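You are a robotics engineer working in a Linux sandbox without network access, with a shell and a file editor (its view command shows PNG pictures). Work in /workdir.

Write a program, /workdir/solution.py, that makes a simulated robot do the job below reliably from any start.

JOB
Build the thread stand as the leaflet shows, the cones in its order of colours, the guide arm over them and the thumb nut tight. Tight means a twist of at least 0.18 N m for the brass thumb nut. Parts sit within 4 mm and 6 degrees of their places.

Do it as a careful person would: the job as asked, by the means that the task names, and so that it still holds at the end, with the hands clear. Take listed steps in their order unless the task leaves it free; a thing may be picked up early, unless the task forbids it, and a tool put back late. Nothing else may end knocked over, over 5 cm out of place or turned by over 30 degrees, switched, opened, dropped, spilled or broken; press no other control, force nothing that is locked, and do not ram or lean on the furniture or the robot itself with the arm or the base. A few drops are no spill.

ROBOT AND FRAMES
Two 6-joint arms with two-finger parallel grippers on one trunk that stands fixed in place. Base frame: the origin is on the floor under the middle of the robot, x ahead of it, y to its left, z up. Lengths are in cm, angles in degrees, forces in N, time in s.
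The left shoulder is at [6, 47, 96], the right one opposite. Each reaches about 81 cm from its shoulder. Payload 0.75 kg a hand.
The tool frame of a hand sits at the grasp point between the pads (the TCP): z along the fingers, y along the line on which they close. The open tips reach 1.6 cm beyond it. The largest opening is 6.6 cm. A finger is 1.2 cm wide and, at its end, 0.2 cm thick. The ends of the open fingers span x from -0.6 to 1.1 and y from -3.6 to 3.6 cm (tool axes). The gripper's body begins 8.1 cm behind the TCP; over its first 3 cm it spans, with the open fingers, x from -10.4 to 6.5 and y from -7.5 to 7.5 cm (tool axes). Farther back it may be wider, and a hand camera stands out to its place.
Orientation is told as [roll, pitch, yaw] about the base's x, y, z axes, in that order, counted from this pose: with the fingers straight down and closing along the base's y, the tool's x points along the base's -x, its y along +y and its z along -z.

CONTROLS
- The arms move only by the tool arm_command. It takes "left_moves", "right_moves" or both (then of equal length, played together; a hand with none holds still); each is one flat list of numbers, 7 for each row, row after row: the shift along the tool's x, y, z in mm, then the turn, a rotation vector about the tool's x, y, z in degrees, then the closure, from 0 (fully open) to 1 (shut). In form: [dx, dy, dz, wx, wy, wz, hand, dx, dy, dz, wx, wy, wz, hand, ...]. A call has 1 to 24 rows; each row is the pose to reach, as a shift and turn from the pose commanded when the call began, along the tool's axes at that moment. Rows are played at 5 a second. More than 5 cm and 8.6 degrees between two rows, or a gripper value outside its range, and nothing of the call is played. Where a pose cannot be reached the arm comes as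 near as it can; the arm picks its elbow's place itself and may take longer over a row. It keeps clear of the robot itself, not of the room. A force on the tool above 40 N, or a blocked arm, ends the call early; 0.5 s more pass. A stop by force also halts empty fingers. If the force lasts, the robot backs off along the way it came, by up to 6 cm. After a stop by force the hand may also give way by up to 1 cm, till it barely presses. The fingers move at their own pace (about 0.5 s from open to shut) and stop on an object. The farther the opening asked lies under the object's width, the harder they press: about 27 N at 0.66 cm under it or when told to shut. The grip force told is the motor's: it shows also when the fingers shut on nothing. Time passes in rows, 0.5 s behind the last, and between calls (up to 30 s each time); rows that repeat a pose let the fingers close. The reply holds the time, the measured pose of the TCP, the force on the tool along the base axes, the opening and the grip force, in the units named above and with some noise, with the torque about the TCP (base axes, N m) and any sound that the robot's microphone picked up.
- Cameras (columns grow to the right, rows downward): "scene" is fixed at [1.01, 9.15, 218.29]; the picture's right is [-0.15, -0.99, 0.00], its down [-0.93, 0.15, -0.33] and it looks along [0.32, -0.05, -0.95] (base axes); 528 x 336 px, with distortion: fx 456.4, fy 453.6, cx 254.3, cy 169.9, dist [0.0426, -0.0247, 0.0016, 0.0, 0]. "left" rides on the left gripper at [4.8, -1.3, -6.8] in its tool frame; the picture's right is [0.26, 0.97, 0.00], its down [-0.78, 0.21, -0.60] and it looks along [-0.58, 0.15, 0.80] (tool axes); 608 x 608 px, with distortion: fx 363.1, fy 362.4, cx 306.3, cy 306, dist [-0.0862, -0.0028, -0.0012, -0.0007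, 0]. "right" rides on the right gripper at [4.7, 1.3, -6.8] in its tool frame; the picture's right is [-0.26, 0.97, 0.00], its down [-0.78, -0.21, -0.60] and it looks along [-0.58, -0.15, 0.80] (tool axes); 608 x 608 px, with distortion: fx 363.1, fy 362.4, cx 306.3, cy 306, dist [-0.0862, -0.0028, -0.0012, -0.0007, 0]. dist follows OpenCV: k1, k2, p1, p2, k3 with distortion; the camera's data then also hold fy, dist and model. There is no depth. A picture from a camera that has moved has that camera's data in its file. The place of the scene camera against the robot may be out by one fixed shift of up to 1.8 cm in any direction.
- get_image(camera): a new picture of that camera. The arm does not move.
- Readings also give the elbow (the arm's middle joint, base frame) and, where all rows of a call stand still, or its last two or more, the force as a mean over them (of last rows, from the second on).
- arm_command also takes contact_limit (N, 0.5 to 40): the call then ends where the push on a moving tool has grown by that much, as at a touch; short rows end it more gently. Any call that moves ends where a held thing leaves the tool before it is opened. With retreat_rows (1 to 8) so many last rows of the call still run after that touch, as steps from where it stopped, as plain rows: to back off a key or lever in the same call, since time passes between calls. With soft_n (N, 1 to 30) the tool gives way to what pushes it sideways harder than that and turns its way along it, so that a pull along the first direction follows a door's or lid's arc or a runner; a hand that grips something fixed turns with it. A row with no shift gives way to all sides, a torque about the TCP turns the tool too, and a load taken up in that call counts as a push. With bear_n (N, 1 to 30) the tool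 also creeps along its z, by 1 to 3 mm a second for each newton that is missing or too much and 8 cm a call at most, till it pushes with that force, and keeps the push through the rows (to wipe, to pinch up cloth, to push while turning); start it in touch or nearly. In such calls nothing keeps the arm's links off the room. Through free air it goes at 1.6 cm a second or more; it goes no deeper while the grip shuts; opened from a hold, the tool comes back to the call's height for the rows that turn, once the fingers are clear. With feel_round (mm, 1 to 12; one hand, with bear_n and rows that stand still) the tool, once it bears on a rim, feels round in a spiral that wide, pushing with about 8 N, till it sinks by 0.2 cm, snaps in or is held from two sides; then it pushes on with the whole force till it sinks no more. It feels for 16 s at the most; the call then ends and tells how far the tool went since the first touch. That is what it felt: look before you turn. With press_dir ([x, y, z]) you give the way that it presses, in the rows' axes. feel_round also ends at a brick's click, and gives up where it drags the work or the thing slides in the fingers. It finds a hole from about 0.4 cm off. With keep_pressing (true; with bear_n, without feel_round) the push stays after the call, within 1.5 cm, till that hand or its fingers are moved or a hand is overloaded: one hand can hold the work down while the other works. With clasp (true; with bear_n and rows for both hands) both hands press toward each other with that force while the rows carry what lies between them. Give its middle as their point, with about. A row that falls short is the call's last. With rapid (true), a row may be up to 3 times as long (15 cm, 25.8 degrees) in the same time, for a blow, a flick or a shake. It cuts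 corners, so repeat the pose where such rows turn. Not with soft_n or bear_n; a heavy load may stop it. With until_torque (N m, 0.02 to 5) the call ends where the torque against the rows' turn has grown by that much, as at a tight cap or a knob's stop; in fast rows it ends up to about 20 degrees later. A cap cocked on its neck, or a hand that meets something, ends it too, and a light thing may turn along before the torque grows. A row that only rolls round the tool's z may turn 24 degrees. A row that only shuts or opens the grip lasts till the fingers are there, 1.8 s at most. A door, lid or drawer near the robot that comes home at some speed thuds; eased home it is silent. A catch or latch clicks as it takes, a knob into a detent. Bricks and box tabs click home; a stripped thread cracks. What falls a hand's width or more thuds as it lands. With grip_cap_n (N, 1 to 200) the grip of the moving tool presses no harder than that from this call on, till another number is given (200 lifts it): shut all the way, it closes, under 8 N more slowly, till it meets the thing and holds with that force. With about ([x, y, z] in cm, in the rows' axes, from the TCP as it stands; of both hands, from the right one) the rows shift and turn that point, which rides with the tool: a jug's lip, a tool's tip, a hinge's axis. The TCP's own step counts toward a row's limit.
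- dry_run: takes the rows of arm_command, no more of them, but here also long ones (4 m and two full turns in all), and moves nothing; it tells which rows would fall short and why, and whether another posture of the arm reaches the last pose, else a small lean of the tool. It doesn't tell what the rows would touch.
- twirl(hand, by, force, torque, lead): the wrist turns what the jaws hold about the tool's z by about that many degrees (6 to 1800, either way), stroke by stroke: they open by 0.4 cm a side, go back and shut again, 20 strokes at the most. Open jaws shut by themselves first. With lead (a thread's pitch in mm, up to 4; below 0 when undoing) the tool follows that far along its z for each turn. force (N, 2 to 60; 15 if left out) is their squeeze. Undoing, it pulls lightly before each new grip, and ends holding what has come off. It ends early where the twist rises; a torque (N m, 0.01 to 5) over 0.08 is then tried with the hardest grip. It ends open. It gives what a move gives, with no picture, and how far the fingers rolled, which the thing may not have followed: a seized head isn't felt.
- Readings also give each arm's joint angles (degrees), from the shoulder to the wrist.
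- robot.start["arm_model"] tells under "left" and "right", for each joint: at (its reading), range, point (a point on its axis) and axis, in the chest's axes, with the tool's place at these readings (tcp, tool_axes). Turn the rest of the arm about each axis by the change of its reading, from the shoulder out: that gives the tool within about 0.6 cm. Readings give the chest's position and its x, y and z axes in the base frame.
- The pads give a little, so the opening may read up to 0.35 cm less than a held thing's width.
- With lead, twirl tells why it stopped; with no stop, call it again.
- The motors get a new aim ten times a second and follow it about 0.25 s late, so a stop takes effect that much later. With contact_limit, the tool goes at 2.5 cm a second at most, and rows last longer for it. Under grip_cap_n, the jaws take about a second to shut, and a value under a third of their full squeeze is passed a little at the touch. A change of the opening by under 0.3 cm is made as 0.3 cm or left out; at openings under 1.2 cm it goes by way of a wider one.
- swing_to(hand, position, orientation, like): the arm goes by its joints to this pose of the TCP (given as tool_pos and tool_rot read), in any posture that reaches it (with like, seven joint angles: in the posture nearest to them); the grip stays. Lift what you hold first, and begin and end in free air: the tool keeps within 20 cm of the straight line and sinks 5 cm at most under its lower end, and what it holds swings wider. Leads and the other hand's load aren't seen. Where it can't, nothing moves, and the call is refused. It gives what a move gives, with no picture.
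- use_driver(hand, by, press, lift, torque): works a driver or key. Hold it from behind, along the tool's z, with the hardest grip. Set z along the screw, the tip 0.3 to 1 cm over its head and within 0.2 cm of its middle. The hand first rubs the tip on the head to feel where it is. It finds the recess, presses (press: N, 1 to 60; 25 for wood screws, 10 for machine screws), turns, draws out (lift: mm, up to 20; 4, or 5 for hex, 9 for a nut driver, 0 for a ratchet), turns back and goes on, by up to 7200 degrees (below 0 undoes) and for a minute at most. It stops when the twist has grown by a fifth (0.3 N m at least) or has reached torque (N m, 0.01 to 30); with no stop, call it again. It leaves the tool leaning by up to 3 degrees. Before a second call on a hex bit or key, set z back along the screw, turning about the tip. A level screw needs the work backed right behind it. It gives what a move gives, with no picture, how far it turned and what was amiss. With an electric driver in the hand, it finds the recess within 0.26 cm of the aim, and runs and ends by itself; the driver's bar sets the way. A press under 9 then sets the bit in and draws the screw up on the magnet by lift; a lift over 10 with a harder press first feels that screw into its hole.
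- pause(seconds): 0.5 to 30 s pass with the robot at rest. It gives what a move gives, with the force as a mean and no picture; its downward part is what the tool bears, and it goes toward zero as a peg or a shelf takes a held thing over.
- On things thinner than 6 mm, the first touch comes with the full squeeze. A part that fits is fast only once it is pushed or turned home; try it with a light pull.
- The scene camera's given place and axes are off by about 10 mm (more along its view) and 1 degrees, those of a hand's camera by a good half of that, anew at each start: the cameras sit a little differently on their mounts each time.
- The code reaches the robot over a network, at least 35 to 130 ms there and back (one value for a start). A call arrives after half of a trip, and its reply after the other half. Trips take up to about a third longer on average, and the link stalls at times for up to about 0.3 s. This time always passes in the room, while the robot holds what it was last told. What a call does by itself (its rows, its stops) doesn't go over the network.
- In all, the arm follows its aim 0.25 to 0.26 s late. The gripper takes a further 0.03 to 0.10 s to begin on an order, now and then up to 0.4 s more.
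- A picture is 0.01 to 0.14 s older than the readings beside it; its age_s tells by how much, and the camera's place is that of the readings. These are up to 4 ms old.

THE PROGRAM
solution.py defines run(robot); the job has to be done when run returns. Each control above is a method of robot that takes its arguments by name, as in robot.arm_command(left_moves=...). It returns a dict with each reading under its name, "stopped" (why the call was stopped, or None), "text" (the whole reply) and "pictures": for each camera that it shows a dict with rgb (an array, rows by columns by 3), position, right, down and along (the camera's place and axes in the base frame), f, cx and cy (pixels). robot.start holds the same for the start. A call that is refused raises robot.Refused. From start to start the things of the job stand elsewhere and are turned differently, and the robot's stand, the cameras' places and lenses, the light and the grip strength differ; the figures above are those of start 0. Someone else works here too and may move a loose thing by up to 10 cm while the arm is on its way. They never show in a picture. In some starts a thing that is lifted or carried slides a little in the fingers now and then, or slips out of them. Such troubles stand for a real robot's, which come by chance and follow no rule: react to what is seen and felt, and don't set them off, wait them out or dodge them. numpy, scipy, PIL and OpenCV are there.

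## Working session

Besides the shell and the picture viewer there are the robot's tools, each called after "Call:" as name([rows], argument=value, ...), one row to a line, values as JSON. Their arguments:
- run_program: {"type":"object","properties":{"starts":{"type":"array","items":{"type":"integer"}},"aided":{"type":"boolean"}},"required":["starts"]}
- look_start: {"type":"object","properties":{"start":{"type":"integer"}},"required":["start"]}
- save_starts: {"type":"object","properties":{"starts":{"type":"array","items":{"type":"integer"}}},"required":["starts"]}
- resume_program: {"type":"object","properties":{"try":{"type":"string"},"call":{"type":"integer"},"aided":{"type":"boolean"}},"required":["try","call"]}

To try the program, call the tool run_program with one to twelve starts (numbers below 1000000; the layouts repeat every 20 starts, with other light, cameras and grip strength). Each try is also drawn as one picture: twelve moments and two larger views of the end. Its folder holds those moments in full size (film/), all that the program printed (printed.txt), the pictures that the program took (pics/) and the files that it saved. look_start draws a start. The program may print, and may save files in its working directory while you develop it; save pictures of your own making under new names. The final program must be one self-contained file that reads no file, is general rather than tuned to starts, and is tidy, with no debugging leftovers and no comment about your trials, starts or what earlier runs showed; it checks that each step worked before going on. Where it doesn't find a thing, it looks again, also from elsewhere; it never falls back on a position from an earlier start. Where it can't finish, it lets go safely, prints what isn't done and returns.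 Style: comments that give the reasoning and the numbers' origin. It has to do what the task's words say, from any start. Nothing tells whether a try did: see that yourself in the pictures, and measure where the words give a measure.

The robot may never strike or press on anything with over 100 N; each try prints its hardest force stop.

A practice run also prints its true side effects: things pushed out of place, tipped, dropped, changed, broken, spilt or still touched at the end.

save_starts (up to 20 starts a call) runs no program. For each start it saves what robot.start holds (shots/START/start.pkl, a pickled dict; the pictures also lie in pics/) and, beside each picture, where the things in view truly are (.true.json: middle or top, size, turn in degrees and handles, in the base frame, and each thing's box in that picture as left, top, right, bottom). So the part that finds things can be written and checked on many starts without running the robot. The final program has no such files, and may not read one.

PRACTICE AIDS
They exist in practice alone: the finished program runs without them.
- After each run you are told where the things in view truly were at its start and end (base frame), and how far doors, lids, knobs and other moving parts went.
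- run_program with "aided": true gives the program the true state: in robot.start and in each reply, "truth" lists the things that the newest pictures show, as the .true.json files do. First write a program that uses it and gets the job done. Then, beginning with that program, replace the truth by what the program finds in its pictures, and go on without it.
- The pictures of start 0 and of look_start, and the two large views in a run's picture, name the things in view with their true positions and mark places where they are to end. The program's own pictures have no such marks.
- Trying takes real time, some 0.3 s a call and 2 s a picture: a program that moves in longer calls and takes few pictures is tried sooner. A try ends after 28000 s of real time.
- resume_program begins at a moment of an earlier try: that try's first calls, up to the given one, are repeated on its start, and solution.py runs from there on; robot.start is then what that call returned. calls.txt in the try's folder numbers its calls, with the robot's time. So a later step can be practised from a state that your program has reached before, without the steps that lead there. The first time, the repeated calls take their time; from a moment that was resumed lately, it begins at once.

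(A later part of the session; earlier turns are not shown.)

```bash
cd /workdir; cat src/f_arm.py; cat src/g_room.py; cat src/h_plan.py
```

```text
# ---------------------------------------------------------------------------------------------
# Moving an arm. The joints are soft and stick, so commands are worked out joint by joint.
# ---------------------------------------------------------------------------------------------

class Trouble(Exception):
    """A step didn't go as planned; whoever catches it looks again and starts that step anew."""


class Slipped(Trouble):
    """The part is no longer in the hand."""


class Refusal(Trouble):
    """The robot wouldn't take a call, and nothing has moved."""


OPEN = 6.6  # the largest opening


class Arm(ArmModel):
    def __init__(self, job, side):
        super().__init__(job.belief, job.robot.start, side)
        self.job = job
        self.load, self.load_width, self.grip, self.source = None, 0.0, None, None  # the part in hand, and how it was taken
        self.views = 0  # how often the hand's camera has seen that part sit as it does
        self.eyes = []  # the places to which its camera has been sent
        self.bias = np.zeros((2, 6))  # what this arm's friction adds to band(), going down and going up
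        self.way = np.zeros(6)  # the direction in which each joint last moved
        self.command, self.synced, self.closure = self.q + self.band(self.q, self.way), False, 0.0

    def band(self, q, way):
        """How far the command has to lead each joint (degrees) to move it `way`: gravity's sag and friction,
        as fitted to the readings of free moves. The shoulder's band alone is over 2 cm wide at the tool."""
        lever = self.kin.levers(q)
        sag = np.array([0, -0.07, -0.12, 0, -0.05, 0]) - np.array([0, 1.19, 0.36, 5.5, 2.5, 0]) * lever
        friction = np.array([0.15, 0.55 + 0.58 * abs(lever[1]), 0.42, 0.22, 0.25, 0.25])
        return sag + way * friction + self.bias[(way > 0).astype(int), np.arange(6)] * np.abs(way)

    def learn(self, before, free):
        """After a free move, what the joints that moved lag their command by is their band."""
        moved = (np.abs(self.q - before) > 0.15) & (np.sign(self.q - before) == self.way)
        miss = np.where(moved, self.command - self.q - self.band(self.q, self.way), 0)
        if not self.synced:
            self.command = self.command - miss
        elif free and abs(self.q[4]) > 8 and np.abs(miss).max() < 1:
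            self.bias[(self.way > 0).astype(int), np.arange(6)] += 0.4 * miss

    def steps(self, start, end, shift, turn):
        """Joint commands from one to another, so close that the tool goes at most so far (cm, degrees) between them."""
        twist = twist_between(self.kin.forward(start), self.kin.forward(end))
        count = max(np.linalg.norm(twist[:3]) / shift, np.linalg.norm(twist[3:]) / (turn * DEG), np.abs(end - start).max() / (2.5 * turn))
        return list(np.linspace(start, end, math.floor(count) + 2)[1:])

    def play(self, commands, **options):
        """Run through joint commands, a row each (more where one would be too long), and give the reply."""
        commands = [step for a, b in zip([self.command] + commands, commands) for step in self.steps(a, b, 4.2, 7.8)]
        for first in range(0, len(commands), 24):
            start, rows = self.kin.forward(self.command), []
            for command in commands[first:first + 24]:
                step = inv(start) @ self.kin.forward(command)
                rows += [*step[:3, 3] * 10, *rotvec(step[:3, :3]) / DEG, self.closure]
            reply = self.job.call("arm_command", **{self.side + "_moves": [float(v) for v in rows]}, **options)
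            self.command = command
            if reply["stopped"]:
                self.stopped(reply)
        return reply

    def stopped(self, reply):
        """A call that ends early leaves the command near where the tool is; the next swing sets it anew."""
        self.command, self.synced = self.q + self.band(self.q, self.way), False
        self.check_grip()
        raise Trouble(f"the {self.side} arm was stopped: {reply['stopped']}")

    def check_grip(self):
        if self.load and self.width < self.load_width - min(0.6 * self.load_width, 0.8):
            raise Slipped(f"the {self.load.kind.name} slipped out of the {self.side} hand")

    def joints_along(self, A, B, like, splits=2):
        """The joints at pose B, led up to by those on the way from A where a joint has far to go."""
        q = self.joints_for(B, like)
        if q is not None and np.abs(q - like).max() < 14:
            return [q]
        if q is None or not splits:
            raise Trouble(f"the {self.side} arm can't follow the path")
        half = nudged(A, twist_between(A, B) / 2)
        first = self.joints_along(A, half, like, splits - 1)
        return first + self.joints_along(half, B, first[-1], splits - 1)

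    def follow(self, poses, free=True, rest=1, **options):
        """Lead the tool through true poses, one a row. A joint that has to turn round first gets a row in
        which only its command crosses the band, so that all joints start together and the path is straight."""
        before, path = self.q, [self.q]
        for A, B in zip([self.tool] + poses, poses):
            path += self.joints_along(A, B, path[-1])
        path, commands, command, way = np.array(path), [], self.command.copy(), self.way.copy()
        anchor = path[0].copy()  # where each joint is held by friction
        for k in range(1, len(path)):
            ahead = path[min(k + 2, len(path) - 1)] - anchor
            moving = np.abs(ahead) > 0.025
            turned = moving & (np.sign(ahead) != way)
            way = np.where(moving, np.sign(ahead), way)
            if turned[1]:
                commands.append(np.where(moving, anchor + self.band(anchor, 0.9 * way), command))
            command = np.where(moving, path[k] + self.band(path[k], way), command)
            anchor = np.where(moving, way * np.maximum(way * path[k], way * anchor), anchor)
            commands.append(command)
        self.way = way
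        reply = self.play(commands + commands[-1:] * rest, **options)
        self.learn(before, free)
        return reply

    def line(self, goal, speed=8.0, **options):
        """Go straight to a true pose at `speed` cm a second."""
        start = self.tool
        twist = twist_between(start, goal)
        rows = math.ceil(max(np.linalg.norm(twist[:3]) / (speed / 5), np.linalg.norm(twist[3:]) / (4 * DEG), 1))
        return self.follow([nudged(start, twist * k / rows) for k in range(1, rows + 1)], **options)

    def miss(self, goal, point=(0, 0, 0)):
        """The twist that still parts the tool from a goal, told at a point of the tool's frame."""
        at = pose(None, point)
        return twist_between(self.tool @ at, goal @ at)

    def sparing(self, goal, point):
        """The goal or, where the shoulder would have to turn round for a small step, the nearest pose without it.
        Crossing the shoulder's band shakes the other joints, and the wrist can put the point in place as well."""
        weights = np.array([1, 1, 0.4, 5, 5, 5])  # a degree of lean counts like 0.09 cm
        slope, miss = carried(self.kin.jacobian(self.q), self.tool[:3, :3] @ point), self.miss(goal, point)
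        if not -0.6 < np.linalg.solve(slope, miss)[1] * self.way[1] < 0:
            return goal
        slope[:, 1] = 0
        step = np.linalg.lstsq(slope * weights[:, None], miss * weights, rcond=None)[0]
        return self.true_pose(self.q + step) if np.linalg.norm((miss - slope @ step) * weights) < 0.08 else goal

    def settle(self, goal, within=0.1, point=(0, 0, 0), speed=8.0, tries=4):
        """Go to a pose, and correct by the readings. Height counts less: it is the loosest and matters least.
        Where a correction gains little, friction is higher than reckoned, and the next one aims beyond the goal."""
        aim, last = goal, np.inf
        for _ in range(tries):
            self.line(self.sparing(aim, point), speed)
            miss = np.linalg.norm(self.miss(goal, point) * [1, 1, 0.4, 8, 8, 8])
            if miss < within:
                return
            if 0.7 * last < miss < 0.6:
                aim = nudged(aim, 0.7 * self.miss(goal))
            last = miss

    def swing_command(self, q, start):
        way = np.where(np.abs(q - start) > 0.05, np.sign(q - start), self.way)
        return q + self.band(q, way), way

    def swing(self, q, splits=3):
        """Go by the joints. A swing that the robot refuses as a whole is asked for in halves."""
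        before = self.q
        command, way = self.swing_command(q, before)
        if self.synced and min(before[2], q[2]) < 42 and min(before[4], q[4]) > 10:
            # A stretched arm reads its own friction and inertia as a great force, so it goes slowly, in rows.
            self.way = way
            self.play(self.steps(self.command, command, 2.4, 6) + [command])
            return self.learn(before, False)
        T = self.kin.forward(command)
        try:
            reply = self.job.call("swing_to", hand=self.side, position=T[:3, 3].tolist(), orientation=to_rpy(T[:3, :3]).tolist(),
                                  like=np.insert(command, 2, 0).tolist())
        except Refusal:
            if not splits:
                raise
            self.swing((before + q) / 2, splits - 1)
            return self.swing(q, splits - 1)
        self.command, self.way, self.synced = command, way, True
        if reply["stopped"]:
            self.stopped(reply)
        self.learn(before, False)

    def set_opening(self, width, **options):
        """The fingers take 0.5 s for their whole way and may start 0.5 s late: three rows and the call's tail."""
        closure = float(np.clip(1 - width / OPEN, 0, 1))
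        if abs(closure - self.closure) > 0.01 or options:
            self.closure = closure
            self.play([self.command] * 3, **options)


# ---------------------------------------------------------------------------------------------
# Clearance: the arm as balls (x, y, z, radius), everything else as upright rounded boxes
# ---------------------------------------------------------------------------------------------

def block_balls(x0, x1, y0, y1, z0, z1):
    low, high = np.array([x0, y0, z0]), np.array([x1, y1, z1])
    inset = (high - low).min() / 2
    rows = [np.linspace(a + inset, b - inset, math.ceil((b - a - 2 * inset) / inset - 1e-6) + 1) for a, b in zip(low, high)]
    return [(*centre, 1.2 * inset) for centre in itertools.product(*rows)]


def finger_balls():
    """Rows of balls across the finger, which tapers to an edge 1 cm wide and 0.17 cm thick."""
    balls = []
    for z in (1.5, 1.05, 0.5, -0.15, -0.9, -1.8, -2.8, -4.0, -5.3, -6.8):
        x0, x1, y0, y1 = (np.interp(z, [-8.1, -5.5, 1.65], v) for v in ([-1.9, -2.7, -0.16], [1.9, 2.7, 0.83], [0.3, 0.4, 0], [2.8, 3.1, 0.17]))
        r = (y1 - y0) / 2
        balls += [(x, y0 + r, z, r + 0.03) for x in np.linspace(x0 + 0.8 * r, x1 - 0.8 * r, 4)]
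    return np.array(balls)


FINGER_BALLS = finger_balls()
BODY_BALLS = np.array([ball for block in HAND_BLOCKS for ball in block_balls(*block)])
LINK_RADIUS = 4.2  # of the arm's links with their motors


def hand_balls(tool, width):
    """The balls of the fingers, then those of the hand's body."""
    finger = FINGER_BALLS + [0, width / 2, 0, 0]
    balls = np.vstack([finger, finger * [1, -1, 1, 1], BODY_BALLS])
    return np.c_[apply(tool, balls[:, :3]), balls[:, 3]]


def link_balls(arm, q):
    """The tool's pose, and the balls of the forearm and the upper arm's far half."""
    tool, points, _ = arm.kin.chain(q + arm.errors[arm.ZEROS])
    shoulder, elbow, wrist = apply(arm.mount(), points[[1, 2, 4]])
    centres = np.vstack([np.linspace(wrist, elbow, 7), np.linspace(elbow, shoulder, 7)[1:4]])
    return arm.mount() @ tool, np.c_[centres, np.full(len(centres), LINK_RADIUS)]


def arm_balls(arm, q, width):
    """A coarse stand-in for a whole arm, for the other one to keep clear of."""
    tool, links = link_balls(arm, q)
    fingers, body = np.split(hand_balls(tool, width), [2 * len(FINGER_BALLS)])
    return np.vstack([fingers[3::4], body, links])


class Room:
    """What an arm has to keep clear of. Gaps are given less the margin that each sort of neighbour needs."""
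    TRUNK = cuboid(-25, 12, -62, 62, -BENCH_HEIGHT, 14)  # the robot's own stand, below the shoulders

    def __init__(self, scene, but=(), balls=None, to_come=(), surroundings=True):
        placed = [(thing.kind, thing.place) for thing in scene.things if thing not in but and not thing.holder]
        solids = [(place @ frame, size) for kind, place in [*placed, *to_come] for frame, size in kind.solids]
        solids += scene.unknown_solids() * surroundings + [self.TRUNK]
        back = np.array([inv(frame) for frame, _ in solids])
        self.turn, self.shift = back[:, :3, :3].reshape(-1, 3), back[:, :3, 3]
        self.size, self.balls = np.array([size for _, size in solids], float), balls

    def distances(self, balls):
        """From each ball to the nearest solid."""
        local = np.abs((balls[:, :3] @ self.turn.T).reshape(len(balls), -1, 3) + self.shift) - self.size[:, :3]
        x, y, z = local[..., 0], local[..., 1], local[..., 2]
        side = np.hypot(np.maximum(x, 0), np.maximum(y, 0)) + np.minimum(np.maximum(x, y), 0) - self.size[:, 3]
        return (np.hypot(np.maximum(side, 0), np.maximum(z, 0)) + np.minimum(np.maximum(side, z), 0)).min(1) - balls[:, 3]

    def gap(self, arm, q, width, load=None, tips_low=False):
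        """The least room left round the arm and its load, given as points in the tool's frame."""
        tool, links = link_balls(arm, q)
        balls = np.vstack([hand_balls(tool, width), links] + ([] if load is None else [np.c_[apply(tool, load), np.full(len(load), 0.2)]]))
        floor = balls[:, 2] - balls[:, 3]
        body = slice(2 * len(FINGER_BALLS), 2 * len(FINGER_BALLS) + len(BODY_BALLS) + len(links))
        gaps = np.minimum(self.distances(balls), np.inf if tips_low else floor)
        # The body is known less well than the fingers, and swings wider for the same error.
        gaps[body] = np.minimum(gaps[body], floor[body]) - 0.4
        gap = gaps.min()
        if self.balls is not None:  # 3 cm between the arms keeps the robot's own guard from stepping in
            mine = np.vstack([balls[3:body.start:4], balls[body.start:]])
            gap = min(gap, (np.linalg.norm(mine[:, None, :3] - self.balls[:, :3], axis=2) - mine[:, 3:] - self.balls[:, 3]).min() - 3)
        return gap


def allowed(arm, q):
    """Inside the joints' ranges with room for the bands, and not so stretched that the elbow loses its say."""
    return q is not None and q[2] > 17 and (q > arm.kin.range[:, 0] + 4).all() and (q < arm.kin.range[:, 1] - 4).all()


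def outline_points(thing):
    points = thing.kind.shape.points
    return apply(thing.place, points[::max(len(points) // 90, 1)])


def route(arm, goal, room, rng):
    """Joint waypoints to `goal` with 2 cm to spare (less only near tight ends), or None."""
    load = outline_points(arm.load) if arm.load else None
    start = arm.q

    def gap(q):
        return room.gap(arm, q, arm.width, load)

    ends = [(arm.true_pose(q)[:3, 3], gap(q)) for q in (start, goal)]

    def clear(a, b):
        first = arm.command if a is start else a + arm.band(a, np.sign(a - start))
        last, way = arm.swing_command(b, a)
        steps = math.ceil(np.abs((b - a) * [1, 1, 0.8, 0.3, 0.35, 0.2]).max() / 1.5) + 1
        for s in sorted(np.arange(1, steps) / steps, key=lambda s: abs(s - 0.5)):
            # Friction holds a joint until its command has crossed the band.
            q = first + s * (last - first) - (last - b)
            q = np.where((q - a) * way > 0, q, a)
            here = arm.true_pose(q)[:3, 3]
            if gap(q) < min([2.0] + [end_gap - 0.25 * abs(end_gap) + 0.25 * np.linalg.norm(here - end) - 0.05 for end, end_gap in ends]):
                return False
        return True

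    def lifted(q, height):
        T = arm.true_pose(q)
        for back in (0, 4, 8, 14):
            via = arm.joints_for(pose(T[:3, :3], T[:3, 3] + UP * height - back * unit((T[:3, 3] - arm.kin.shoulder) * [1, 1, 0])), q)
            if allowed(arm, via):
                return via
        return q

    options = [[]] + [[lifted((start + goal) / 2, h)] for h in (5, 10, 16)]
    for a, b in sorted(itertools.product((0, 4, 9, 16, 24), repeat=2), key=sum)[1:]:
        options.append([lifted(q, h) for q, h in ((start, a), (goal, b)) if h])
    for _ in range(60):
        middle = (start + goal) / 2 + rng.normal([0, -15, 5, 0, 0, 0], [18, 12, 18, 10, 15, 10])
        if allowed(arm, middle):
            options.append([lifted(start, rng.uniform(2, 14)), middle, lifted(goal, rng.uniform(2, 14))])
    for vias in options:
        path = [start] + vias + [goal]
        if all(gap(via) > 0.5 for via in vias) and all(clear(a, b) for a, b in zip(path, path[1:])):
            return path[1:]
    return None


# ---------------------------------------------------------------------------------------------
# Planning: which arm takes a part, by what grip, with what tilt and heading
# ---------------------------------------------------------------------------------------------

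PAD = np.array([0.33, 0.0, 1.0])  # middle of the pads' ends in the tool's frame, 0.65 cm behind the tips
SLACK = 1.5  # how much wider than a part the fingers open round it


class Grip:
    """The pads' place on a part, its width there, and the hand's heading against the part (None: any)."""

    def __init__(self, point, width, facing=None, cost=0.0):
        self.point, self.width, self.facing, self.cost = np.array(point, float), width, facing, cost

    def tool(self, place, heading, tilt):
        R = grip_axes(heading, tilt)
        return pose(R, apply(place, self.point) - R @ PAD)


# The finger tips stay 0.3 cm above whatever lies under them. Tall parts are taken near the top, from
# where they hang straight; the guide arm as near to its hub and to its weight's middle as reach allows.
GRIPS = {
    SPINDLE: [Grip((0, 0, 8.2), 0.8)],
    DISH: [Grip((0, 0, 1.35), 2.0)],
    SLEEVE: [Grip((0, 0, 2.1), 2.95)],
    CONE: [Grip((0, 0, 7.4), 4.4)],
    NUT: [Grip((0, 0, 1.1), 2.74)],
    MAST: [Grip((0, 0, 17.6), 1.2, 0), Grip((0, 0, 20.1), 0.78, 0, 0.5)] + [Grip((0, 0, 21.5), 0.58, f, 2.0) for f in (30, 45, 60)],
    GUIDE: [Grip((-3.3, 0, 1.05), 1.2, f) for f in (0, 180)] + [Grip((0, 0, 1.2), 2.4, f, 0.3) for f in (0, 180)]
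    + [Grip((-SOCKET_X, y, 1.05), 1.4, f, 0.5 + 0.15 * abs(y)) for y in (-5, -2.2, 2.2, 5) for f in (90, -90)],
}
TILTS = (0, 10, 20, 28, 36, 43, 50, 56, 64, 72)


class Seat:
    """Where a part is to go: `height` up the axis of a frame on its parent (of the room, without one).
    At each of the `entries`, the highest first, its foot has to find a hole or a peg."""

    def __init__(self, parent, frame, height, *entries):
        self.parent, self.frame, self.height, self.entries = parent, frame, height, entries
        self.entry = max(entries, default=height)

    def at(self, height):
        return (self.parent.world if self.parent else np.eye(4)) @ self.frame @ pose(None, UP * height)

    @property
    def place(self):
        return self.at(self.height)

    def linked(self):
        return self.parent.frame(self.frame @ pose(None, UP * self.height))


class Stance:
    """A way to come straight down on a place with a grip."""

    def __init__(self, arm, grip, heading, tilt, joints, cost):
        self.arm, self.grip, self.heading, self.tilt, self.joints, self.cost = arm, grip, heading, tilt, joints, cost


def stance(arm, room, grip, place, heading, tilt, rise):
    """Judge one way to stand over a place, from the grip itself up to `rise`; None if it won't do."""
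    tool, joints = grip.tool(place, heading, tilt), []
    for height in np.linspace(0, rise, math.ceil(rise / 3) + 1):
        joints.append(arm.joints_for(raised(tool, height), joints[-1] if joints else None))
        if not allowed(arm, joints[-1]):
            return None
    joints = np.array(joints)
    straight, stretch = np.abs(joints[:, 4]).min(), joints[:, 2].min()
    # With the wrist nearly straight, two of its joints would have to whirl to keep the tool's axes.
    if straight < 9 or np.abs(np.diff(joints, axis=0)).max() > 22:
        return None
    gap = np.inf
    for q in joints:
        gap = min(gap, room.gap(arm, q, grip.width + SLACK, tips_low=True))
        if gap < 0.15:
            return None
    cost = (tilt / 45) ** 2 + 3 * max(1.3 - gap, 0) ** 2 + max(45 - stretch, 0) ** 2 / 400 + max(20 - straight, 0) / 12
    return Stance(arm, grip, heading, tilt, joints, cost + np.abs(joints[0, [3, 5]]).sum() / 250)


def best_stance(arm, room, kind, grip, place, tilt, rise):
    if grip.facing is None:
        headings = bearing(place[:3, 3] - arm.kin.shoulder) + np.arange(-100, 101, 12.5)
    else:
        headings = bearing(place[:3, 0]) + grip.facing + np.arange(0, 360, kind.symmetry)
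    options = (stance(arm, room, grip, place, heading, tilt, rise) for heading in headings)
    return min(filter(None, options), key=lambda option: option.cost, default=None)


def stances(arms, room, kind, place, seat=None):
    """The best stance over a place for each arm, grip and tilt that has one."""
    found = {}
    for arm, grip, tilt in itertools.product(arms, GRIPS[kind], TILTS):
        found[arm, grip, tilt] = best_stance(arm, room, kind, grip, place, tilt, max(hover(kind, grip), clearing(seat)))
    return {key: option for key, option in found.items() if option}


def best_carry(taking, giving):
    """The cheapest pair of stances that share arm, grip and tilt, so that the part stays upright."""
    pairs = [(taking[key].cost + giving[key].cost + key[1].cost, taking[key], giving[key]) for key in taking if key in giving]
    return min(pairs, key=lambda pair: pair[0], default=(np.inf, None, None))


def hover(kind, grip):
    """How far above its grip the hand waits, with the finger tips 2.8 cm over the part."""
    return kind.height - grip.point[2] + 3.5


def clearing(seat):
    """How far a part has to rise to be 2 cm clear of its seat."""
    return 2 + (seat.entry - seat.height if seat else 0)


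def sweep(arm, room, grip, place, tilt):
    """The headings, highest first, through which a tilted hand can swing round an upright axis."""
    middle = bearing(place[:3, 3] - arm.kin.shoulder)

    def within_reach(heading):
        joints = [arm.joints_for(raised(grip.tool(place, heading, tilt), height)) for height in (0, 1)]
        return all(allowed(arm, q) and q[2] > 24 and abs(q[4]) > 14 and room.gap(arm, q, grip.width + SLACK) > 1 for q in joints)

    sides = [list(itertools.takewhile(within_reach, middle + way * np.arange(0, 70, 3.5))) for way in (1, -1)]
    return np.array(sides[0][:0:-1] + sides[1])
```

```bash
cd /workdir; cat src/e_scene.py; cat dev/dbg.py; cat dev/mk.sh
```

```text
# ---------------------------------------------------------------------------------------------
# The scene: finding things, and keeping track of them from picture to picture
# ---------------------------------------------------------------------------------------------

CELL = 0.4  # cm; the maps of the bench cover what the arms can reach in front of the robot
GRID = np.stack(np.meshgrid(np.arange(18, 86, CELL), np.arange(-66, 60, CELL), indexing="ij"), -1)
# For each kind that is found by its colour: how many there are, and the height at which it is widest.
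SOUGHT = {BASE: (1, 1.0), RACK: (1, 2.2), CONE: (3, 4.0), DISH: (3, 0.5), SLEEVE: (3, 1.6), GUIDE: (1, 0.8), NUT: (1, 0.9)}
# How far a fitted outline may be off because the model is simpler than the thing (cm, degrees).
ROUGHNESS = {LEAFLET: spread(0.06, 0.15), CONE: spread(0.05, 0.4), RACK: spread(0.04, 0.2)}
FINE = spread(0.015, 0.08)
IN_A_HOLE = spread(0.03, [0.6, 0.6, 1.5])  # 0.3 mm of play in a hole 3 cm deep


def hue_of(tones):
    """Log colours without their brightness, as directions."""
    return unit(tones - tones.mean(-1, keepdims=True) + 1e-9)


def footprint(kind, yaw, grow=0.0):
    """The kind's solids from above as a mask on the grid's cells, with its origin in the middle."""
    half = int((np.linalg.norm(kind.shape.points[:, :2], axis=1).max() + 2.5) / CELL)
    cells = np.stack(np.meshgrid(*[np.arange(-half, half + 1) * CELL] * 2, indexing="ij"), -1) @ rz(yaw)[:2, :2]
    gaps = [np.linalg.norm(np.maximum(np.abs(cells - frame[:2, 3]) - size[:2], 0), axis=2) - size[3] for frame, size in kind.solids]
    return (np.min(gaps, 0) <= grow).astype(np.float32)


class Shot:
    """A picture with the arm that took it, and what it showed."""

    def __init__(self, arm, view):
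        self.arm, self.view, self.fits = arm, view, {}
        self.seen, self.missed = set(), set()

    @property
    def camera(self):
        return self.arm.tool @ self.arm.camera_seat()

    def pixels(self, points):
        return self.view.lens.project(apply(inv(self.camera), points))


class Scene:
    def __init__(self, belief, arms):
        self.belief, self.arms, self.things = belief, arms, []
        self.rng = np.random.default_rng(0)
        self.bench_colour, self.leaflet_hues = {}, None
        self.bare = np.zeros(GRID.shape[:2], bool)  # cells that have been seen as bare bench
        heights = np.ix_([arm.slot.start + 8 for arm in arms], [arm.slot.start + 8 for arm in arms])
        belief.cov[heights] += BENCH_HEIGHT_DOUBT ** 2

    def all(self, kind):
        return [thing for thing in self.things if thing.kind is kind]

    def one(self, kind):
        return max(self.all(kind), key=lambda thing: thing.sightings, default=None)

    def count(self, kind):
        """How many things of a kind are accounted for."""
        return len(self.all(kind)) - len(self.strays(kind))

    def strays(self, kind):
        """Loose things that were gone when last looked for, or that only one picture has shown."""
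        return [thing for thing in self.all(kind) if (thing.misses or thing.sightings < 2) and not thing.seat and not thing.holder]

    def add(self, kind, place, doubt, link=None):
        self.things.append(Thing(self.belief, kind, place, doubt, link))
        return self.things[-1]

    def unknown_solids(self):
        """What isn't modelled is given a wide berth: the wall behind the leaflet, and the gear that lies
        beyond the rack's end, which is lower than 12 cm."""
        leaflet, rack, solids = self.one(LEAFLET), self.one(RACK), []
        if leaflet:
            solids.append(cuboid(21, 60, -150, 150, 0, 100, pose(None, leaflet.place[:3, 3])))
        if rack:
            solids.append(cuboid(5, 40, -80, -19, 0, 12, pose(None, rack.place[:3, 3])))
        return solids

    def riders(self, thing):
        return [other for other in self.things if other.seat and other.seat.parent is thing]

    def jostle(self, rod):
        """A rod that has been touched may lean by its play (0.8 degrees), and takes along what is on it."""
        link = self.belief.blank().T
        for thing in [rod] + self.riders(rod):
            link[thing.slot] = carried(np.eye(6), thing.place[:3, 3] - apply(rod.place, 1.5 * UP))
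            thing.loosen(spread(0.02, [0.5, 0.5, 1.0 * bool(thing.kind.symmetry)]) * (thing is not rod))
        self.belief.cov += link @ spread(0, [0.4, 0.4, 1.5 * bool(rod.kind.symmetry)]) @ link.T

    def bed(self, rod):
        """A rod that is home has its foot in the middle of its hole's floor."""
        seat = rod.seat
        relation = held_against(rod.frame, lambda: seat.parent.frame(seat.frame))
        self.belief.absorb(relation, pose(rod.place[:3, :3], seat.place[:3, 3]), np.diag([600.0] * 3 + [0.0] * 3), np.zeros(6))

    def screens(self, shot, but=()):
        """All that can hide a thing. Margins cover what is rough in the hands' shapes and places."""
        screens = [(thing.kind.shape, thing.world, 0.03) for thing in self.things if thing not in but]
        for arm in self.arms:
            own = arm is shot.arm
            screens += [(shape, place, 0.08 if own else 0.35) for shape, place in arm.fingers(arm.tool)]
            screens += [] if own else [(HAND, arm.tool, 0.5)]
        return screens

    def develop(self, arm, picture):
        """Make a shot of a picture: find the bench's colour in it, and mask the fingers."""
        arm.read_at(camera_pose(picture) @ inv(arm.seat), arm.q)
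        shot = Shot(arm, View(picture))
        view = shot.view
        ground = ring(GRID[::4, ::4].reshape(-1, 2), 0)
        ground = ground[(ground[:, 0] > 25) & (ground[:, 0] < 60) & (np.abs(ground[:, 1]) < 35)]
        ground = ground[view.inside(shot.pixels(ground))]
        ground = ground[~hidden_by(self.screens(shot), shot.camera[:3, 3], ground)]
        if len(ground) > 30:
            colours = pick(view.rgb, shot.pixels(ground)[None])[0]
            colours = colours[(colours.min(1) > 0.75 * colours.max(1)) & (colours.min(1) > 60)]
            if len(colours) > 30:
                self.bench_colour[arm] = np.median(colours, 0)
        view.bench_colour = self.bench_colour.get(arm, view.bench_colour)
        if arm.seatings < 3 and arm.width > 6:
            arm.seatings += self.seat_camera(shot)
            view.maps.clear()
        for shape, place in arm.fingers(arm.tool):
            for _, _, corners in shape.pieces:
                between = np.vstack([corners + s * (np.roll(corners, 4, 0) - corners) for s in (0, 0.25, 0.5)])
                cv2.fillConvexPoly(view.free, cv2.convexHull(shot.pixels(apply(place, between)).astype(np.int32)), 0)
        view.free = cv2.erode(view.free, np.ones((7, 7)))
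        return shot

    def fit(self, shot, frame, shape, paint, screens, roughness):
        """Fit a shape at `frame`; gives the fit and a function that takes it into the belief."""
        relation = held_against(frame, shot.arm.camera_frame)
        place, slope = relation()
        fit = Fit(shot.view, shot.camera, shape, paint, place, slope @ self.belief.cov @ slope.T + roughness, screens, self.rng)

        def accept(worth=1.0):
            damping = worth * np.linalg.inv(np.eye(6) + fit.information @ roughness)
            self.belief.absorb(relation, fit.place, damping @ fit.information, damping @ fit.pull)

        return fit, accept

    def seat_camera(self, shot):
        """The open fingers, in the camera's own picture, tell how it sits on the hand."""
        shape = Shape()
        for tip, side in zip(FINGER_TIPS, (1, -1)):
            shape.loft(np.reshape(tip.pieces[0][2], (2, 4, 3)) + [0, side * shot.arm.width / 2, 0], skip=(0,))
        fit, accept = self.fit(shot, shot.arm.frame, shape, "black", [], spread(0.06, 0.4))
        shot.fits["fingers"] = fit
        if fit.support > 0.6 and fit.contrast > 0.6:
            accept()
            return True
        return False

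    def fit_thing(self, shot, thing, screens):
        return self.fit(shot, thing.frame, thing.kind.shape, thing.kind.paint, screens, ROUGHNESS.get(thing.kind, FINE))

    def has_jumped(self, shots, thing, jumps):
        """Grant the least of the `jumps`, each a doubt, with which the thing fits clearly better in some picture."""
        def fits(jump):
            thing.loosen(jump)
            found = [self.fit_thing(shot, thing, self.screens(shot, [thing]))[0] for shot in shots]
            thing.loosen(-jump)
            return found

        best, granted = fits(0), None
        for jump in jumps:
            if all(fit.support > 0.6 and fit.surprise < 3 for fit in best if fit.in_view):
                break
            wider = fits(jump)
            if any(new.support > 0.5 and (new.evidence > 1.2 * old.evidence + 1.5 or old.surprise > 4) for old, new in zip(best, wider)):
                best, granted = wider, jump
        if granted is not None:
            thing.loosen(granted)
        return granted is not None

    def measure(self, shot, thing, strict=False, worth=1.0):
        """Look for a thing where it is expected. A thing that is new has to show more plainly."""
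        kind = thing.kind
        screens = self.screens(shot, [thing] + [stray for stray in self.strays(kind) if strict and stray.misses])
        fit, accept = self.fit_thing(shot, thing, screens)
        shot.fits[thing] = fit
        if strict:
            plain = fit.support > 0.55 and fit.contrast > (0.3 if kind is LEAFLET else 0.45) and fit.share > 0.55
            plain = plain and (kind in (BASE, LEAFLET) or self.stands_free(thing, fit.place))
        else:
            plain = fit.support > 0.5 or (fit.support > 0.4 and (fit.contrast > 0.4 or not kind.paint))
        # A wide search finds a few edges anywhere; it has to rest on a good part of the thing, or on a close view.
        if plain and fit.surprise < 5 and (fit.blur < 8 or fit.share > 0.3 or fit.edges.weight.sum() > 35):
            accept(worth)
            shot.seen.add(thing)
            thing.sightings, thing.misses = thing.sightings + 1, 0
            if kind is CONE:
                thing.hue = thing.hue + self.hue_at(shot, apply(thing.world, np.outer(np.arange(2, 7.5, 0.5), UP)), screens)
            return True
        if fit.in_view and fit.share > 0.55:
            shot.missed.add(thing)
            thing.misses += 1
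        return False

    def stands_free(self, thing, place):
        """No thing can be where another one is."""
        others = Room(self, [other for other in self.things if other is thing or other.misses], surroundings=False)
        points = apply(place, thing.kind.shape.points[::3])
        return np.quantile(others.distances(np.c_[points, np.zeros(len(points))]), 0.1) > 0.05

    @staticmethod
    def hue_at(shot, points, screens):
        """The sum of the hues at those of the points that are in plain view."""
        px = shot.pixels(points)
        plain = shot.view.inside(px) & ~hidden_by(screens, shot.camera[:3, 3], points)
        return plain @ hue_of(pick(shot.view.balanced(), px[None])[0])

    def track(self, shot):
        """Big fixed things go first: they pin the camera down, which narrows the search for the rest."""
        order = {BASE: 0, RACK: 1, LEAFLET: 3, SPINDLE: 4, MAST: 4}
        for thing in sorted(self.things, key=lambda thing: order.get(thing.kind, 2)):
            if not thing.holder:
                self.measure(shot, thing)

    def from_above(self, shot, height, image):
        """An image laid onto the level plane at a height, and where that plane is in plain view."""
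        px = shot.pixels(np.dstack([GRID, np.full(GRID.shape[:2], height)]))
        return pick(image, px), pick(shot.view.free, px) * shot.view.inside(px)

    def guesses(self, shot, kind):
        """Poses at which a patch of the kind's colour has about its footprint, the best first."""
        height = SOUGHT[kind][1]
        paint, clear = self.from_above(shot, height, shot.view.paint(kind.paint))
        cells = np.argwhere(clear * paint > 0.2)
        known = [(thing.kind.shape, thing.world, 0.3) for thing in self.things if thing.seat or thing.holder or not thing.misses]
        taken = cells[hidden_by(known, shot.camera[:3, 3], ring(GRID[tuple(cells.T)], height))]
        clear[tuple(taken.T)] = 0
        evidence = (2 * paint - 1) * clear
        yaws = np.arange(0, kind.symmetry or 1, 6)
        scores = []
        for yaw in yaws:
            inner, outer = footprint(kind, yaw, -0.3 * (not kind.symmetry)), footprint(kind, yaw, 2.2) - footprint(kind, yaw, 0.9)
            scores.append(cv2.filter2D(evidence, -1, 0.6 * inner / inner.sum() - 0.4 * outer / outer.sum(), borderType=cv2.BORDER_CONSTANT))
        scores, found = np.array(scores), []
        while len(found) < SOUGHT[kind][0] + 3 and scores.max() > 0.4:
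            k, i, j = np.unravel_index(scores.argmax(), scores.shape)
            found.append(pose(rz(yaws[k]), [*GRID[i, j], 0]))
            near = np.linalg.norm(GRID - GRID[i, j], axis=2) < max(kind.shape.radius * 0.8, 2)
            scores[np.abs(wrapped(yaws - yaws[k])) < 40] *= ~near
        return found

    def discover(self, shot, kind):
        """Add the things of a kind that this picture shows and that aren't known yet."""
        for guess in self.guesses(shot, kind):
            if len(self.all(kind)) == SOUGHT[kind][0] and not set(self.strays(kind)) - shot.seen:
                break
            # The guess was made through this camera, so it shares the camera's errors.
            camera, slope = shot.arm.camera_frame()
            link = carried(slope, guess[:3, 3] - camera[:3, 3])
            ray = guess[:3, 3] - camera[:3, 3]
            link[:2] -= np.outer(ray[:2] / ray[2], link[2])
            link[2:5] = 0
            link[5] *= bool(kind.symmetry)
            reach = 0.4 + 0.2 * kind.shape.radius
            self.try_out(shot, kind, guess, spread([reach, reach, 0.01], [0.1, 0.1, 5 * bool(kind.symmetry)]), link)

    def try_out(self, shot, kind, place, doubt, link):
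        """Test a guess. If all of its kind are known already, it is the nearest one that went missing."""
        trial = self.add(kind, place, doubt, link)
        found = self.measure(shot, trial, strict=True)
        if found and len(self.all(kind)) <= SOUGHT.get(kind, (1,))[0]:
            return
        self.things.remove(trial)
        shot.missed.discard(trial)
        shot.seen.discard(trial)
        if found:
            thing = min((stray for stray in self.strays(kind) if stray not in shot.seen),
                        key=lambda stray: (not stray.misses, np.linalg.norm(stray.place[:3, 3] - trial.place[:3, 3])))
            turn = wrapped(bearing(thing.place[:3, 0]) - bearing(trial.place[:3, 0]))
            thing.move_to(*trial.frame(pose(rz(turn - wrapped(turn, kind.symmetry or 360)))), np.zeros((6, 6)))
            thing.hue, shot.fits[thing] = trial.hue, shot.fits[trial]
            shot.seen.add(thing)
            shot.missed.discard(thing)
            for rider in self.riders(thing):
                rider.move_to(*rider.seat.linked(), IN_A_HOLE)
        self.belief.drop_last()

    def map_bench(self, shot):
        """Note where the picture shows bare bench: grey, and neither much lighter nor darker than the rest."""
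        tone, clear = self.from_above(shot, 0.0, shot.view.balanced())
        self.bare |= (clear > 0.9) & (np.ptp(tone, axis=2) < 0.09) & (tone.mean(2) > -0.35) & (tone.mean(2) < 0.12)

    def take_in(self, shot):
        """All that is done with any picture: track what is known, and look for what is missing."""
        self.track(shot)
        for kind, (count, _) in SOUGHT.items():
            if (kind is BASE or self.all(BASE)) and self.count(kind) < count:
                self.discover(shot, kind)
            if kind is BASE and self.all(BASE) and not self.all(LEAFLET):
                # The leaflet stands behind the base, facing the robot.
                place, link = self.one(BASE).frame(pose(None, [11, 0, 0]))
                self.try_out(shot, LEAFLET, place, spread([2.5, 6, 0.01], [0.1, 0.1, 2.5]), link)
        if self.all(BASE):
            self.map_bench(shot)
        if self.leaflet_hues is None and self.one(LEAFLET) in shot.seen:
            self.read_leaflet(shot)

    def read_leaflet(self, shot):
        """The cones are the three big patches of colour in the drawing of the finished stand, lower left."""
        left, up = np.meshgrid(np.arange(18, 3, -0.1), np.arange(8, 1.5, -0.1))
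        leaflet = self.one(LEAFLET)
        points = apply(leaflet.place @ LEAFLET_FACE, np.dstack([0 * left, left, up]))
        px = shot.pixels(points)
        if not (shot.view.inside(px).all() and pick(shot.view.free, px).min() > 0.5) or hidden_by(
                self.screens(shot, [leaflet]), shot.camera[:3, 3], points[::8, ::8].reshape(-1, 3)).any():
            return
        tone = pick(shot.view.balanced(), px)
        tone -= np.median(tone, (0, 1))  # the paper's own tint
        mask = cv2.erode((np.ptp(tone, axis=2) > 0.45).astype(np.uint8), np.ones((3, 3)))
        _, labels, stats, middles = cv2.connectedComponentsWithStats(mask)
        areas = np.r_[stats[1:, cv2.CC_STAT_AREA], 0, 0, 0, 0]
        largest = np.argsort(-areas)[:4]
        if areas[largest[2]] > max(100, 2 * areas[largest[3]]):  # 1 square cm; a drawn cone has about 3
            patches = sorted(largest[:3] + 1, key=lambda label: middles[label, 0])
            self.leaflet_hues = [unit(hue_of(tone[labels == label]).sum(0)) for label in patches]


import pickle, time, traceback, os
np.set_printoptions(precision=2, suppress=True, linewidth=200)
LOG = open("dbg.txt", "w")
def say(*a): print(*a, file=LOG, flush=True)
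class Rec:
    def __init__(self, robot):
        self._r = robot; self.start = robot.start; self.Refused = robot.Refused; self.pics = 0
        self.log = [("start", {}, self._strip(robot.start))]
    def _strip(self, r):
        r = dict(r)
        if r.get("pictures"): r["pictures"] = {c: {k: v for k, v in p.items() if k != "rgb"} for c, p in r["pictures"].items()}
        return r
    def __getattr__(self, name):
        f = getattr(self._r, name)
        def call(**kw):
            try: r = f(**kw)
            except self.Refused as e:
                self.log.append((name, kw, {"refused": str(e)})); say("REFUSED", name, e); raise
            self.log.append((name, kw, self._strip(r)))
            if r.get("stopped"): say("STOPPED", r["stopped"])
            snd = [l for l in r.get("text", "").splitlines() if "sound" in l.lower() or "heard" in l.lower()]
            if snd: say("SOUND", snd)
            return r
        return call
REC = [None]
BASE_CALL = [0]
def nth(): return sum("refused" not in l[2] for l in REC[0].log) - 1 + BASE_CALL[0]
def wrap(cls, name, before=None, after=None):
    f = getattr(cls, name)
    def g(self, *a, **k):
        if before: before(self, *a, **k)
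        try: r = f(self, *a, **k)
        except Trouble as e:
            if not getattr(e, "told", 0): e.told = 1; say("TROUBLE in", name, nth(), type(e).__name__, e)
            raise
        if after: after(self, r, *a, **k)
        return r
    setattr(cls, name, g)
def tag(t): return t if isinstance(t, str) else t.kind.name[:4] + str(t.slot.start // 6 - 8)
def dbg_overlay(shot):
    im = shot.view.rgb.astype(np.uint8)
    for t, f in shot.fits.items():
        if not hasattr(f, "edges"): continue
        ok = t in shot.seen or t == "fingers"
        for p, s in list(zip(f.edges.motion(f.place)[0], f.edges.support))[::2]:
            cv2.circle(im, tuple(np.round(p * 8).astype(int)), 5, ((0, 255, 0) if s > .4 else (255, 0, 0)) if ok else (0, 120, 255), -1, cv2.LINE_AA, 3)
    return np.ascontiguousarray(im[::-1, ::-1, ::-1])
SHOTS, LAST = [0], []
def after_take_in(sc, r, shot):
    LAST[:] = LAST[-1:] + [(shot, SHOTS[0] + 1)]
    SHOTS[0] += 1; cv2.imwrite("o%03d.jpg" % SHOTS[0], dbg_overlay(shot), [cv2.IMWRITE_JPEG_QUALITY, 88])
    if not shot.arm.load and not any(a.load for a in sc.arms) or shot.missed: say("    o%d %s" % (SHOTS[0], shot.arm.side[0]), " ".join("%s%s %.2f/%.2f/%.0f/%.1f" % ("+" if t in shot.seen else "-", tag(t), f.support, f.contrast, f.blur, getattr(f, "surprise", 9))
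        for t, f in shot.fits.items() if t != "fingers" and f.in_view and t in sc.things and (t.holder or t in shot.missed or (t in shot.seen and f.surprise > 3.5))))
wrap(Scene, "take_in", after=after_take_in)
def state(arm):
    r = [l[2] for l in REC[0].log[-4:] if "clock" in l[2] and arm.side + "_width" in l[2]]
    r = r[-1] if r else None
    return "" if r is None else "t%.0f F%s M%s w%.2f g%.0f" % (r["clock"], r[arm.side + "_wrist_force"], r[arm.side + "_torque"], r[arm.side + "_width"], r[arm.side + "_grasp_force"])
def after_line(arm, r, goal, *a, **k):
    m = arm.miss(goal, arm.load.place[:3, 3] if arm.load else PAD); say("   #%d line %s z%.1f miss" % (nth(), arm.side[0], goal[2, 3]), m[:3], m[3:] / DEG, state(arm))
wrap(Arm, "line", after=after_line)
wrap(Arm, "swing", after=lambda arm, r, q, *a: say("   #%d swing %s" % (nth(), arm.side[0]), np.round(q), "miss", arm.q - q))
wrap(Arm, "set_opening", after=lambda arm, r, w, **k: say("   #%d open %s %.1f" % (nth(), arm.side[0], w), state(arm)))
def after_check(job, r, arm, *a, **k):
    t = arm.load; ax = t.place[:3, 2]
    for sh, n in LAST[-2:]:
        if t in sh.fits: cv2.imwrite("o%03d.jpg" % n, dbg_overlay(sh), [cv2.IMWRITE_JPEG_QUALITY, 88])
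    say("   held #%d" % nth(), " ".join("o%d%s%s%.2f/%.0f/%.1f" % (n, sh.arm.side[0], "+" if t in sh.seen else "-", sh.fits[t].support, getattr(sh.fits[t], "blur", 0), sh.fits[t].surprise) for sh, n in LAST[-2:] if t in sh.fits), apply(t.place, arm.grip.point), "pitch %.1f roll %.1f" % (math.degrees(math.atan2(-ax[0], -ax[2])), math.degrees(math.asin(ax[1]))), "sd", np.sqrt(np.diag(job.belief.cov)[t.slot][:3]))
wrap(Hands, "check_load", after=after_check)
wrap(Hands, "offset", after=lambda job, r, t, s: say("   offset", r[0], "lean %.1f" % r[1], "yaw %.1f" % wrapped(bearing((inv(s.at(0)) @ t.world)[:3, 0]), t.kind.symmetry or 1e-9), "entry %.2f height %.2f" % (s.entry, s.height)))
wrap(Hands, "take", before=lambda job, t, s, *a, **k: say("TAKE #%d" % nth(), tag(t), t.place[:3, 3], s.arm.side, "tilt", s.tilt, "heading %.0f" % s.heading, "grip", s.grip.point, "cost %.1f" % s.cost, "cpu %.0f" % time.process_time()))
wrap(Hands, "put", before=lambda job, seat, s, *a, **k: say("PUT #%d" % nth(), seat.place[:3, 3], "heading %.0f" % s.heading, "cost %.1f" % s.cost, "watcher", bool(job.watcher)))
wrap(Scene, "has_jumped", after=lambda sc, r, shots, t, j: r and say("JUMP #%d" % nth(), tag(t)))
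wrap(Hands, "watch_anew", before=lambda job, seat, s: say("ANEW #%d" % nth(), job.blind_side(s.arm.load, seat)), after=lambda job, r, seat, s: say("   now", job.blind_side(s.arm.load, seat), bool(job.watcher)))
wrap(Hands, "line_up", before=lambda job, seat, s, h, aside: say("  LINEUP #%d" % nth(), aside))
for _n in ("enter", "travel"): wrap(Hands, _n)
def _ck(job, kind): job.call("pause", seconds=0.5); checkpoint(kind.name.split()[-1], job); say("HUES", job.scene.leaflet_hues, [unit(c.hue + 1e-9) for c in job.scene.all(CONE)]) if kind is SPINDLE else None
wrap(Job, "install", before=_ck)
def _tg(job): job.call("pause", seconds=0.5); checkpoint("tighten", job)
wrap(Job, "tighten", before=_tg)
wrap(Job, "lose", before=lambda job, t: say("LOSE", tag(t), t.world[:3, 3]))
wrap(Job, "best_relay", after=lambda job, r, t, *a, **k: say("RELAY", tag(t), t.place[:3, 3], "%.1f" % r[0], r[1] and r[1].place[:3, 3]))
wrap(Thing, "move_to", before=lambda t, p, *a: None if t.holder else say("MOVED", tag(t), t.place[:3, 3], p[:3, 3]))
wrap(Arm, "follow", after=lambda arm, r, poses, **k: say("   #%d follow %s" % (nth(), arm.side[0]), state(arm)) if not arm.load and k.get("free") is False and len(poses) > 4 else None)
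real_run = run
def main(robot): real_run(robot)
_print = print
def print(*a, **k):
    if "file" not in k: say("PRINT #%d" % nth(), *a); _print("#%d" % nth(), *a)
    else: _print(*a, **k)
def run(robot):
    REC[0] = Rec(robot)
    try: main(REC[0])
    except Exception as e:
        tb = " < ".join("%s:%d" % (f.name, f.lineno) for f in traceback.extract_tb(e.__traceback__)[::-1] if f.name != "g")
        say("CRASH", repr(e), tb); print("CRASH", repr(e), tb)
    finally:
        pickle.dump(REC[0].log, open("log.pkl", "wb")); say("END calls", nth(), "pics", SHOTS[0], "cpu %.0f" % time.process_time())
class _P(pickle.Pickler):
    def persistent_id(self, o):
        if isinstance(o, Kind): return ("kind", [k for k, v in globals().items() if v is o and k.isupper()][0])
        if isinstance(o, Grip):
            for k, gs in GRIPS.items():
                if o in gs: return ("grip", self.persistent_id(k)[1], gs.index(o))
        if isinstance(o, Rec): return ("robot",)
        if isinstance(o, type) and o.__module__ == __name__: return ("cls", o.__name__)
class _U(pickle.Unpickler):
    def persistent_load(self, p):
        return REC[0] if p[0] == "robot" else GRIPS[globals()[p[1]]][p[2]] if p[0] == "grip" else globals()[p[1]]
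def checkpoint(name, *objs):
    with open("ck_%s.pkl" % name, "wb") as f: _P(f).dump(objs)
    say("CHECKPOINT", name, "call", nth())
def restore(path, call): BASE_CALL[0] = call; return _U(open(path, "rb")).load()
os.makedirs("snap", exist_ok=True)
SEAT = [None]
def _snap(job, arm, watcher=None, *a, **k):
    if "line" in arm.__dict__: return
    with open("snap/%d.pkl" % nth(), "wb") as f: _P(f).dump((job, arm, watcher, a, k, SEAT[0], SHOTS[0]))
wrap(Hands, "check_load", before=_snap)
wrap(Hands, "put", before=lambda job, seat, *a, **k: SEAT.__setitem__(0, seat))
wrap(Hands, "take", before=lambda job, *a, **k: SEAT.__setitem__(0, None))
#!/bin/bash
cat /workdir/src/*.py /workdir/dev/dbg.py /workdir/dev/$1.py > /workdir/solution.py; python -m py_compile /workdir/solution.py
```

```bash
cd /workdir; cat dev/t2.py; ls; ls -d runs/* 2>/dev/null | tail -5; grep -l -i "slipped" */*/dbg.txt 2>/dev/null | head -20; cat dev/ed.py
```

```text
from lib import *
for tag in sys.argv[1:]:
  log=[l for l in load(tag) if 'refused' not in l[2]]; st=log[0][2]
  for side in ('right','left'):
    rd=lambda r: pose(from_rpy(r[side+'_tool_rot']),r[side+'_tool_pos'])
    kin=Kinematics(st,side)
    prev=rd(st); D=[]; q=None
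    for name,kw,r in log:
        if side+'_tool_pos' in r: prev=rd(r); q=np.array(r[side+'_joint angles'])[Kinematics.JOINTS]
        if side in (r.get('pictures') or {}): D.append((prev,camera_pose(r['pictures'][side]),q))
    # model: cam = p + R a + b
    A=np.vstack([np.c_[T[:3,:3],np.eye(3)] for T,C,q in D]); y=np.concatenate([C[:3,3]-T[:3,3] for T,C,q in D])
    x=np.linalg.lstsq(A[:,:3],y,rcond=None)[0]; x2=np.linalg.lstsq(A,y,rcond=None)[0]
    S=[inv(T)@C for T,C,q in D]; rv=np.array([rotvec(s[:3,:3]@S[0][:3,:3].T) for s in S])/DEG
    fk=np.array([twist_between(kin.forward(q),T) for T,C,q in D])
    r=np.linalg.norm((A@x2-y).reshape(-1,3),axis=1); a=np.linalg.norm(rv-np.median(rv,0),axis=1); print(tag,side,np.quantile(r,[.5,.9,.99,1]),np.quantile(a,[.5,.9,.99,1]))
__pycache__
dev
layouts.txt
pics
runs
shots
solution.py
src
start0
v
runs/023_start9
runs/024_start53
runs/025_start53
runs/026_start53
runs/026_start60
runs/017_start51/dbg.txt
def sub(f,a,b,n=1):
    p='/workdir/src/'+f if f[1]=='_' else '/workdir/dev/'+f
    s=open(p).read(); assert s.count(a)>=1,(f,a); assert n==0 or s.count(a)==n,(f,a,s.count(a)); open(p,'w').write(s.replace(a,b))
def between(f,a,b,new):
    """replace from the start of a up to (not including) b"""
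    p='/workdir/src/'+f; s=open(p).read(); i=s.index(a); j=s.index(b,i+1) if b else len(s); open(p,'w').write(s[:i]+new+s[j:])
```

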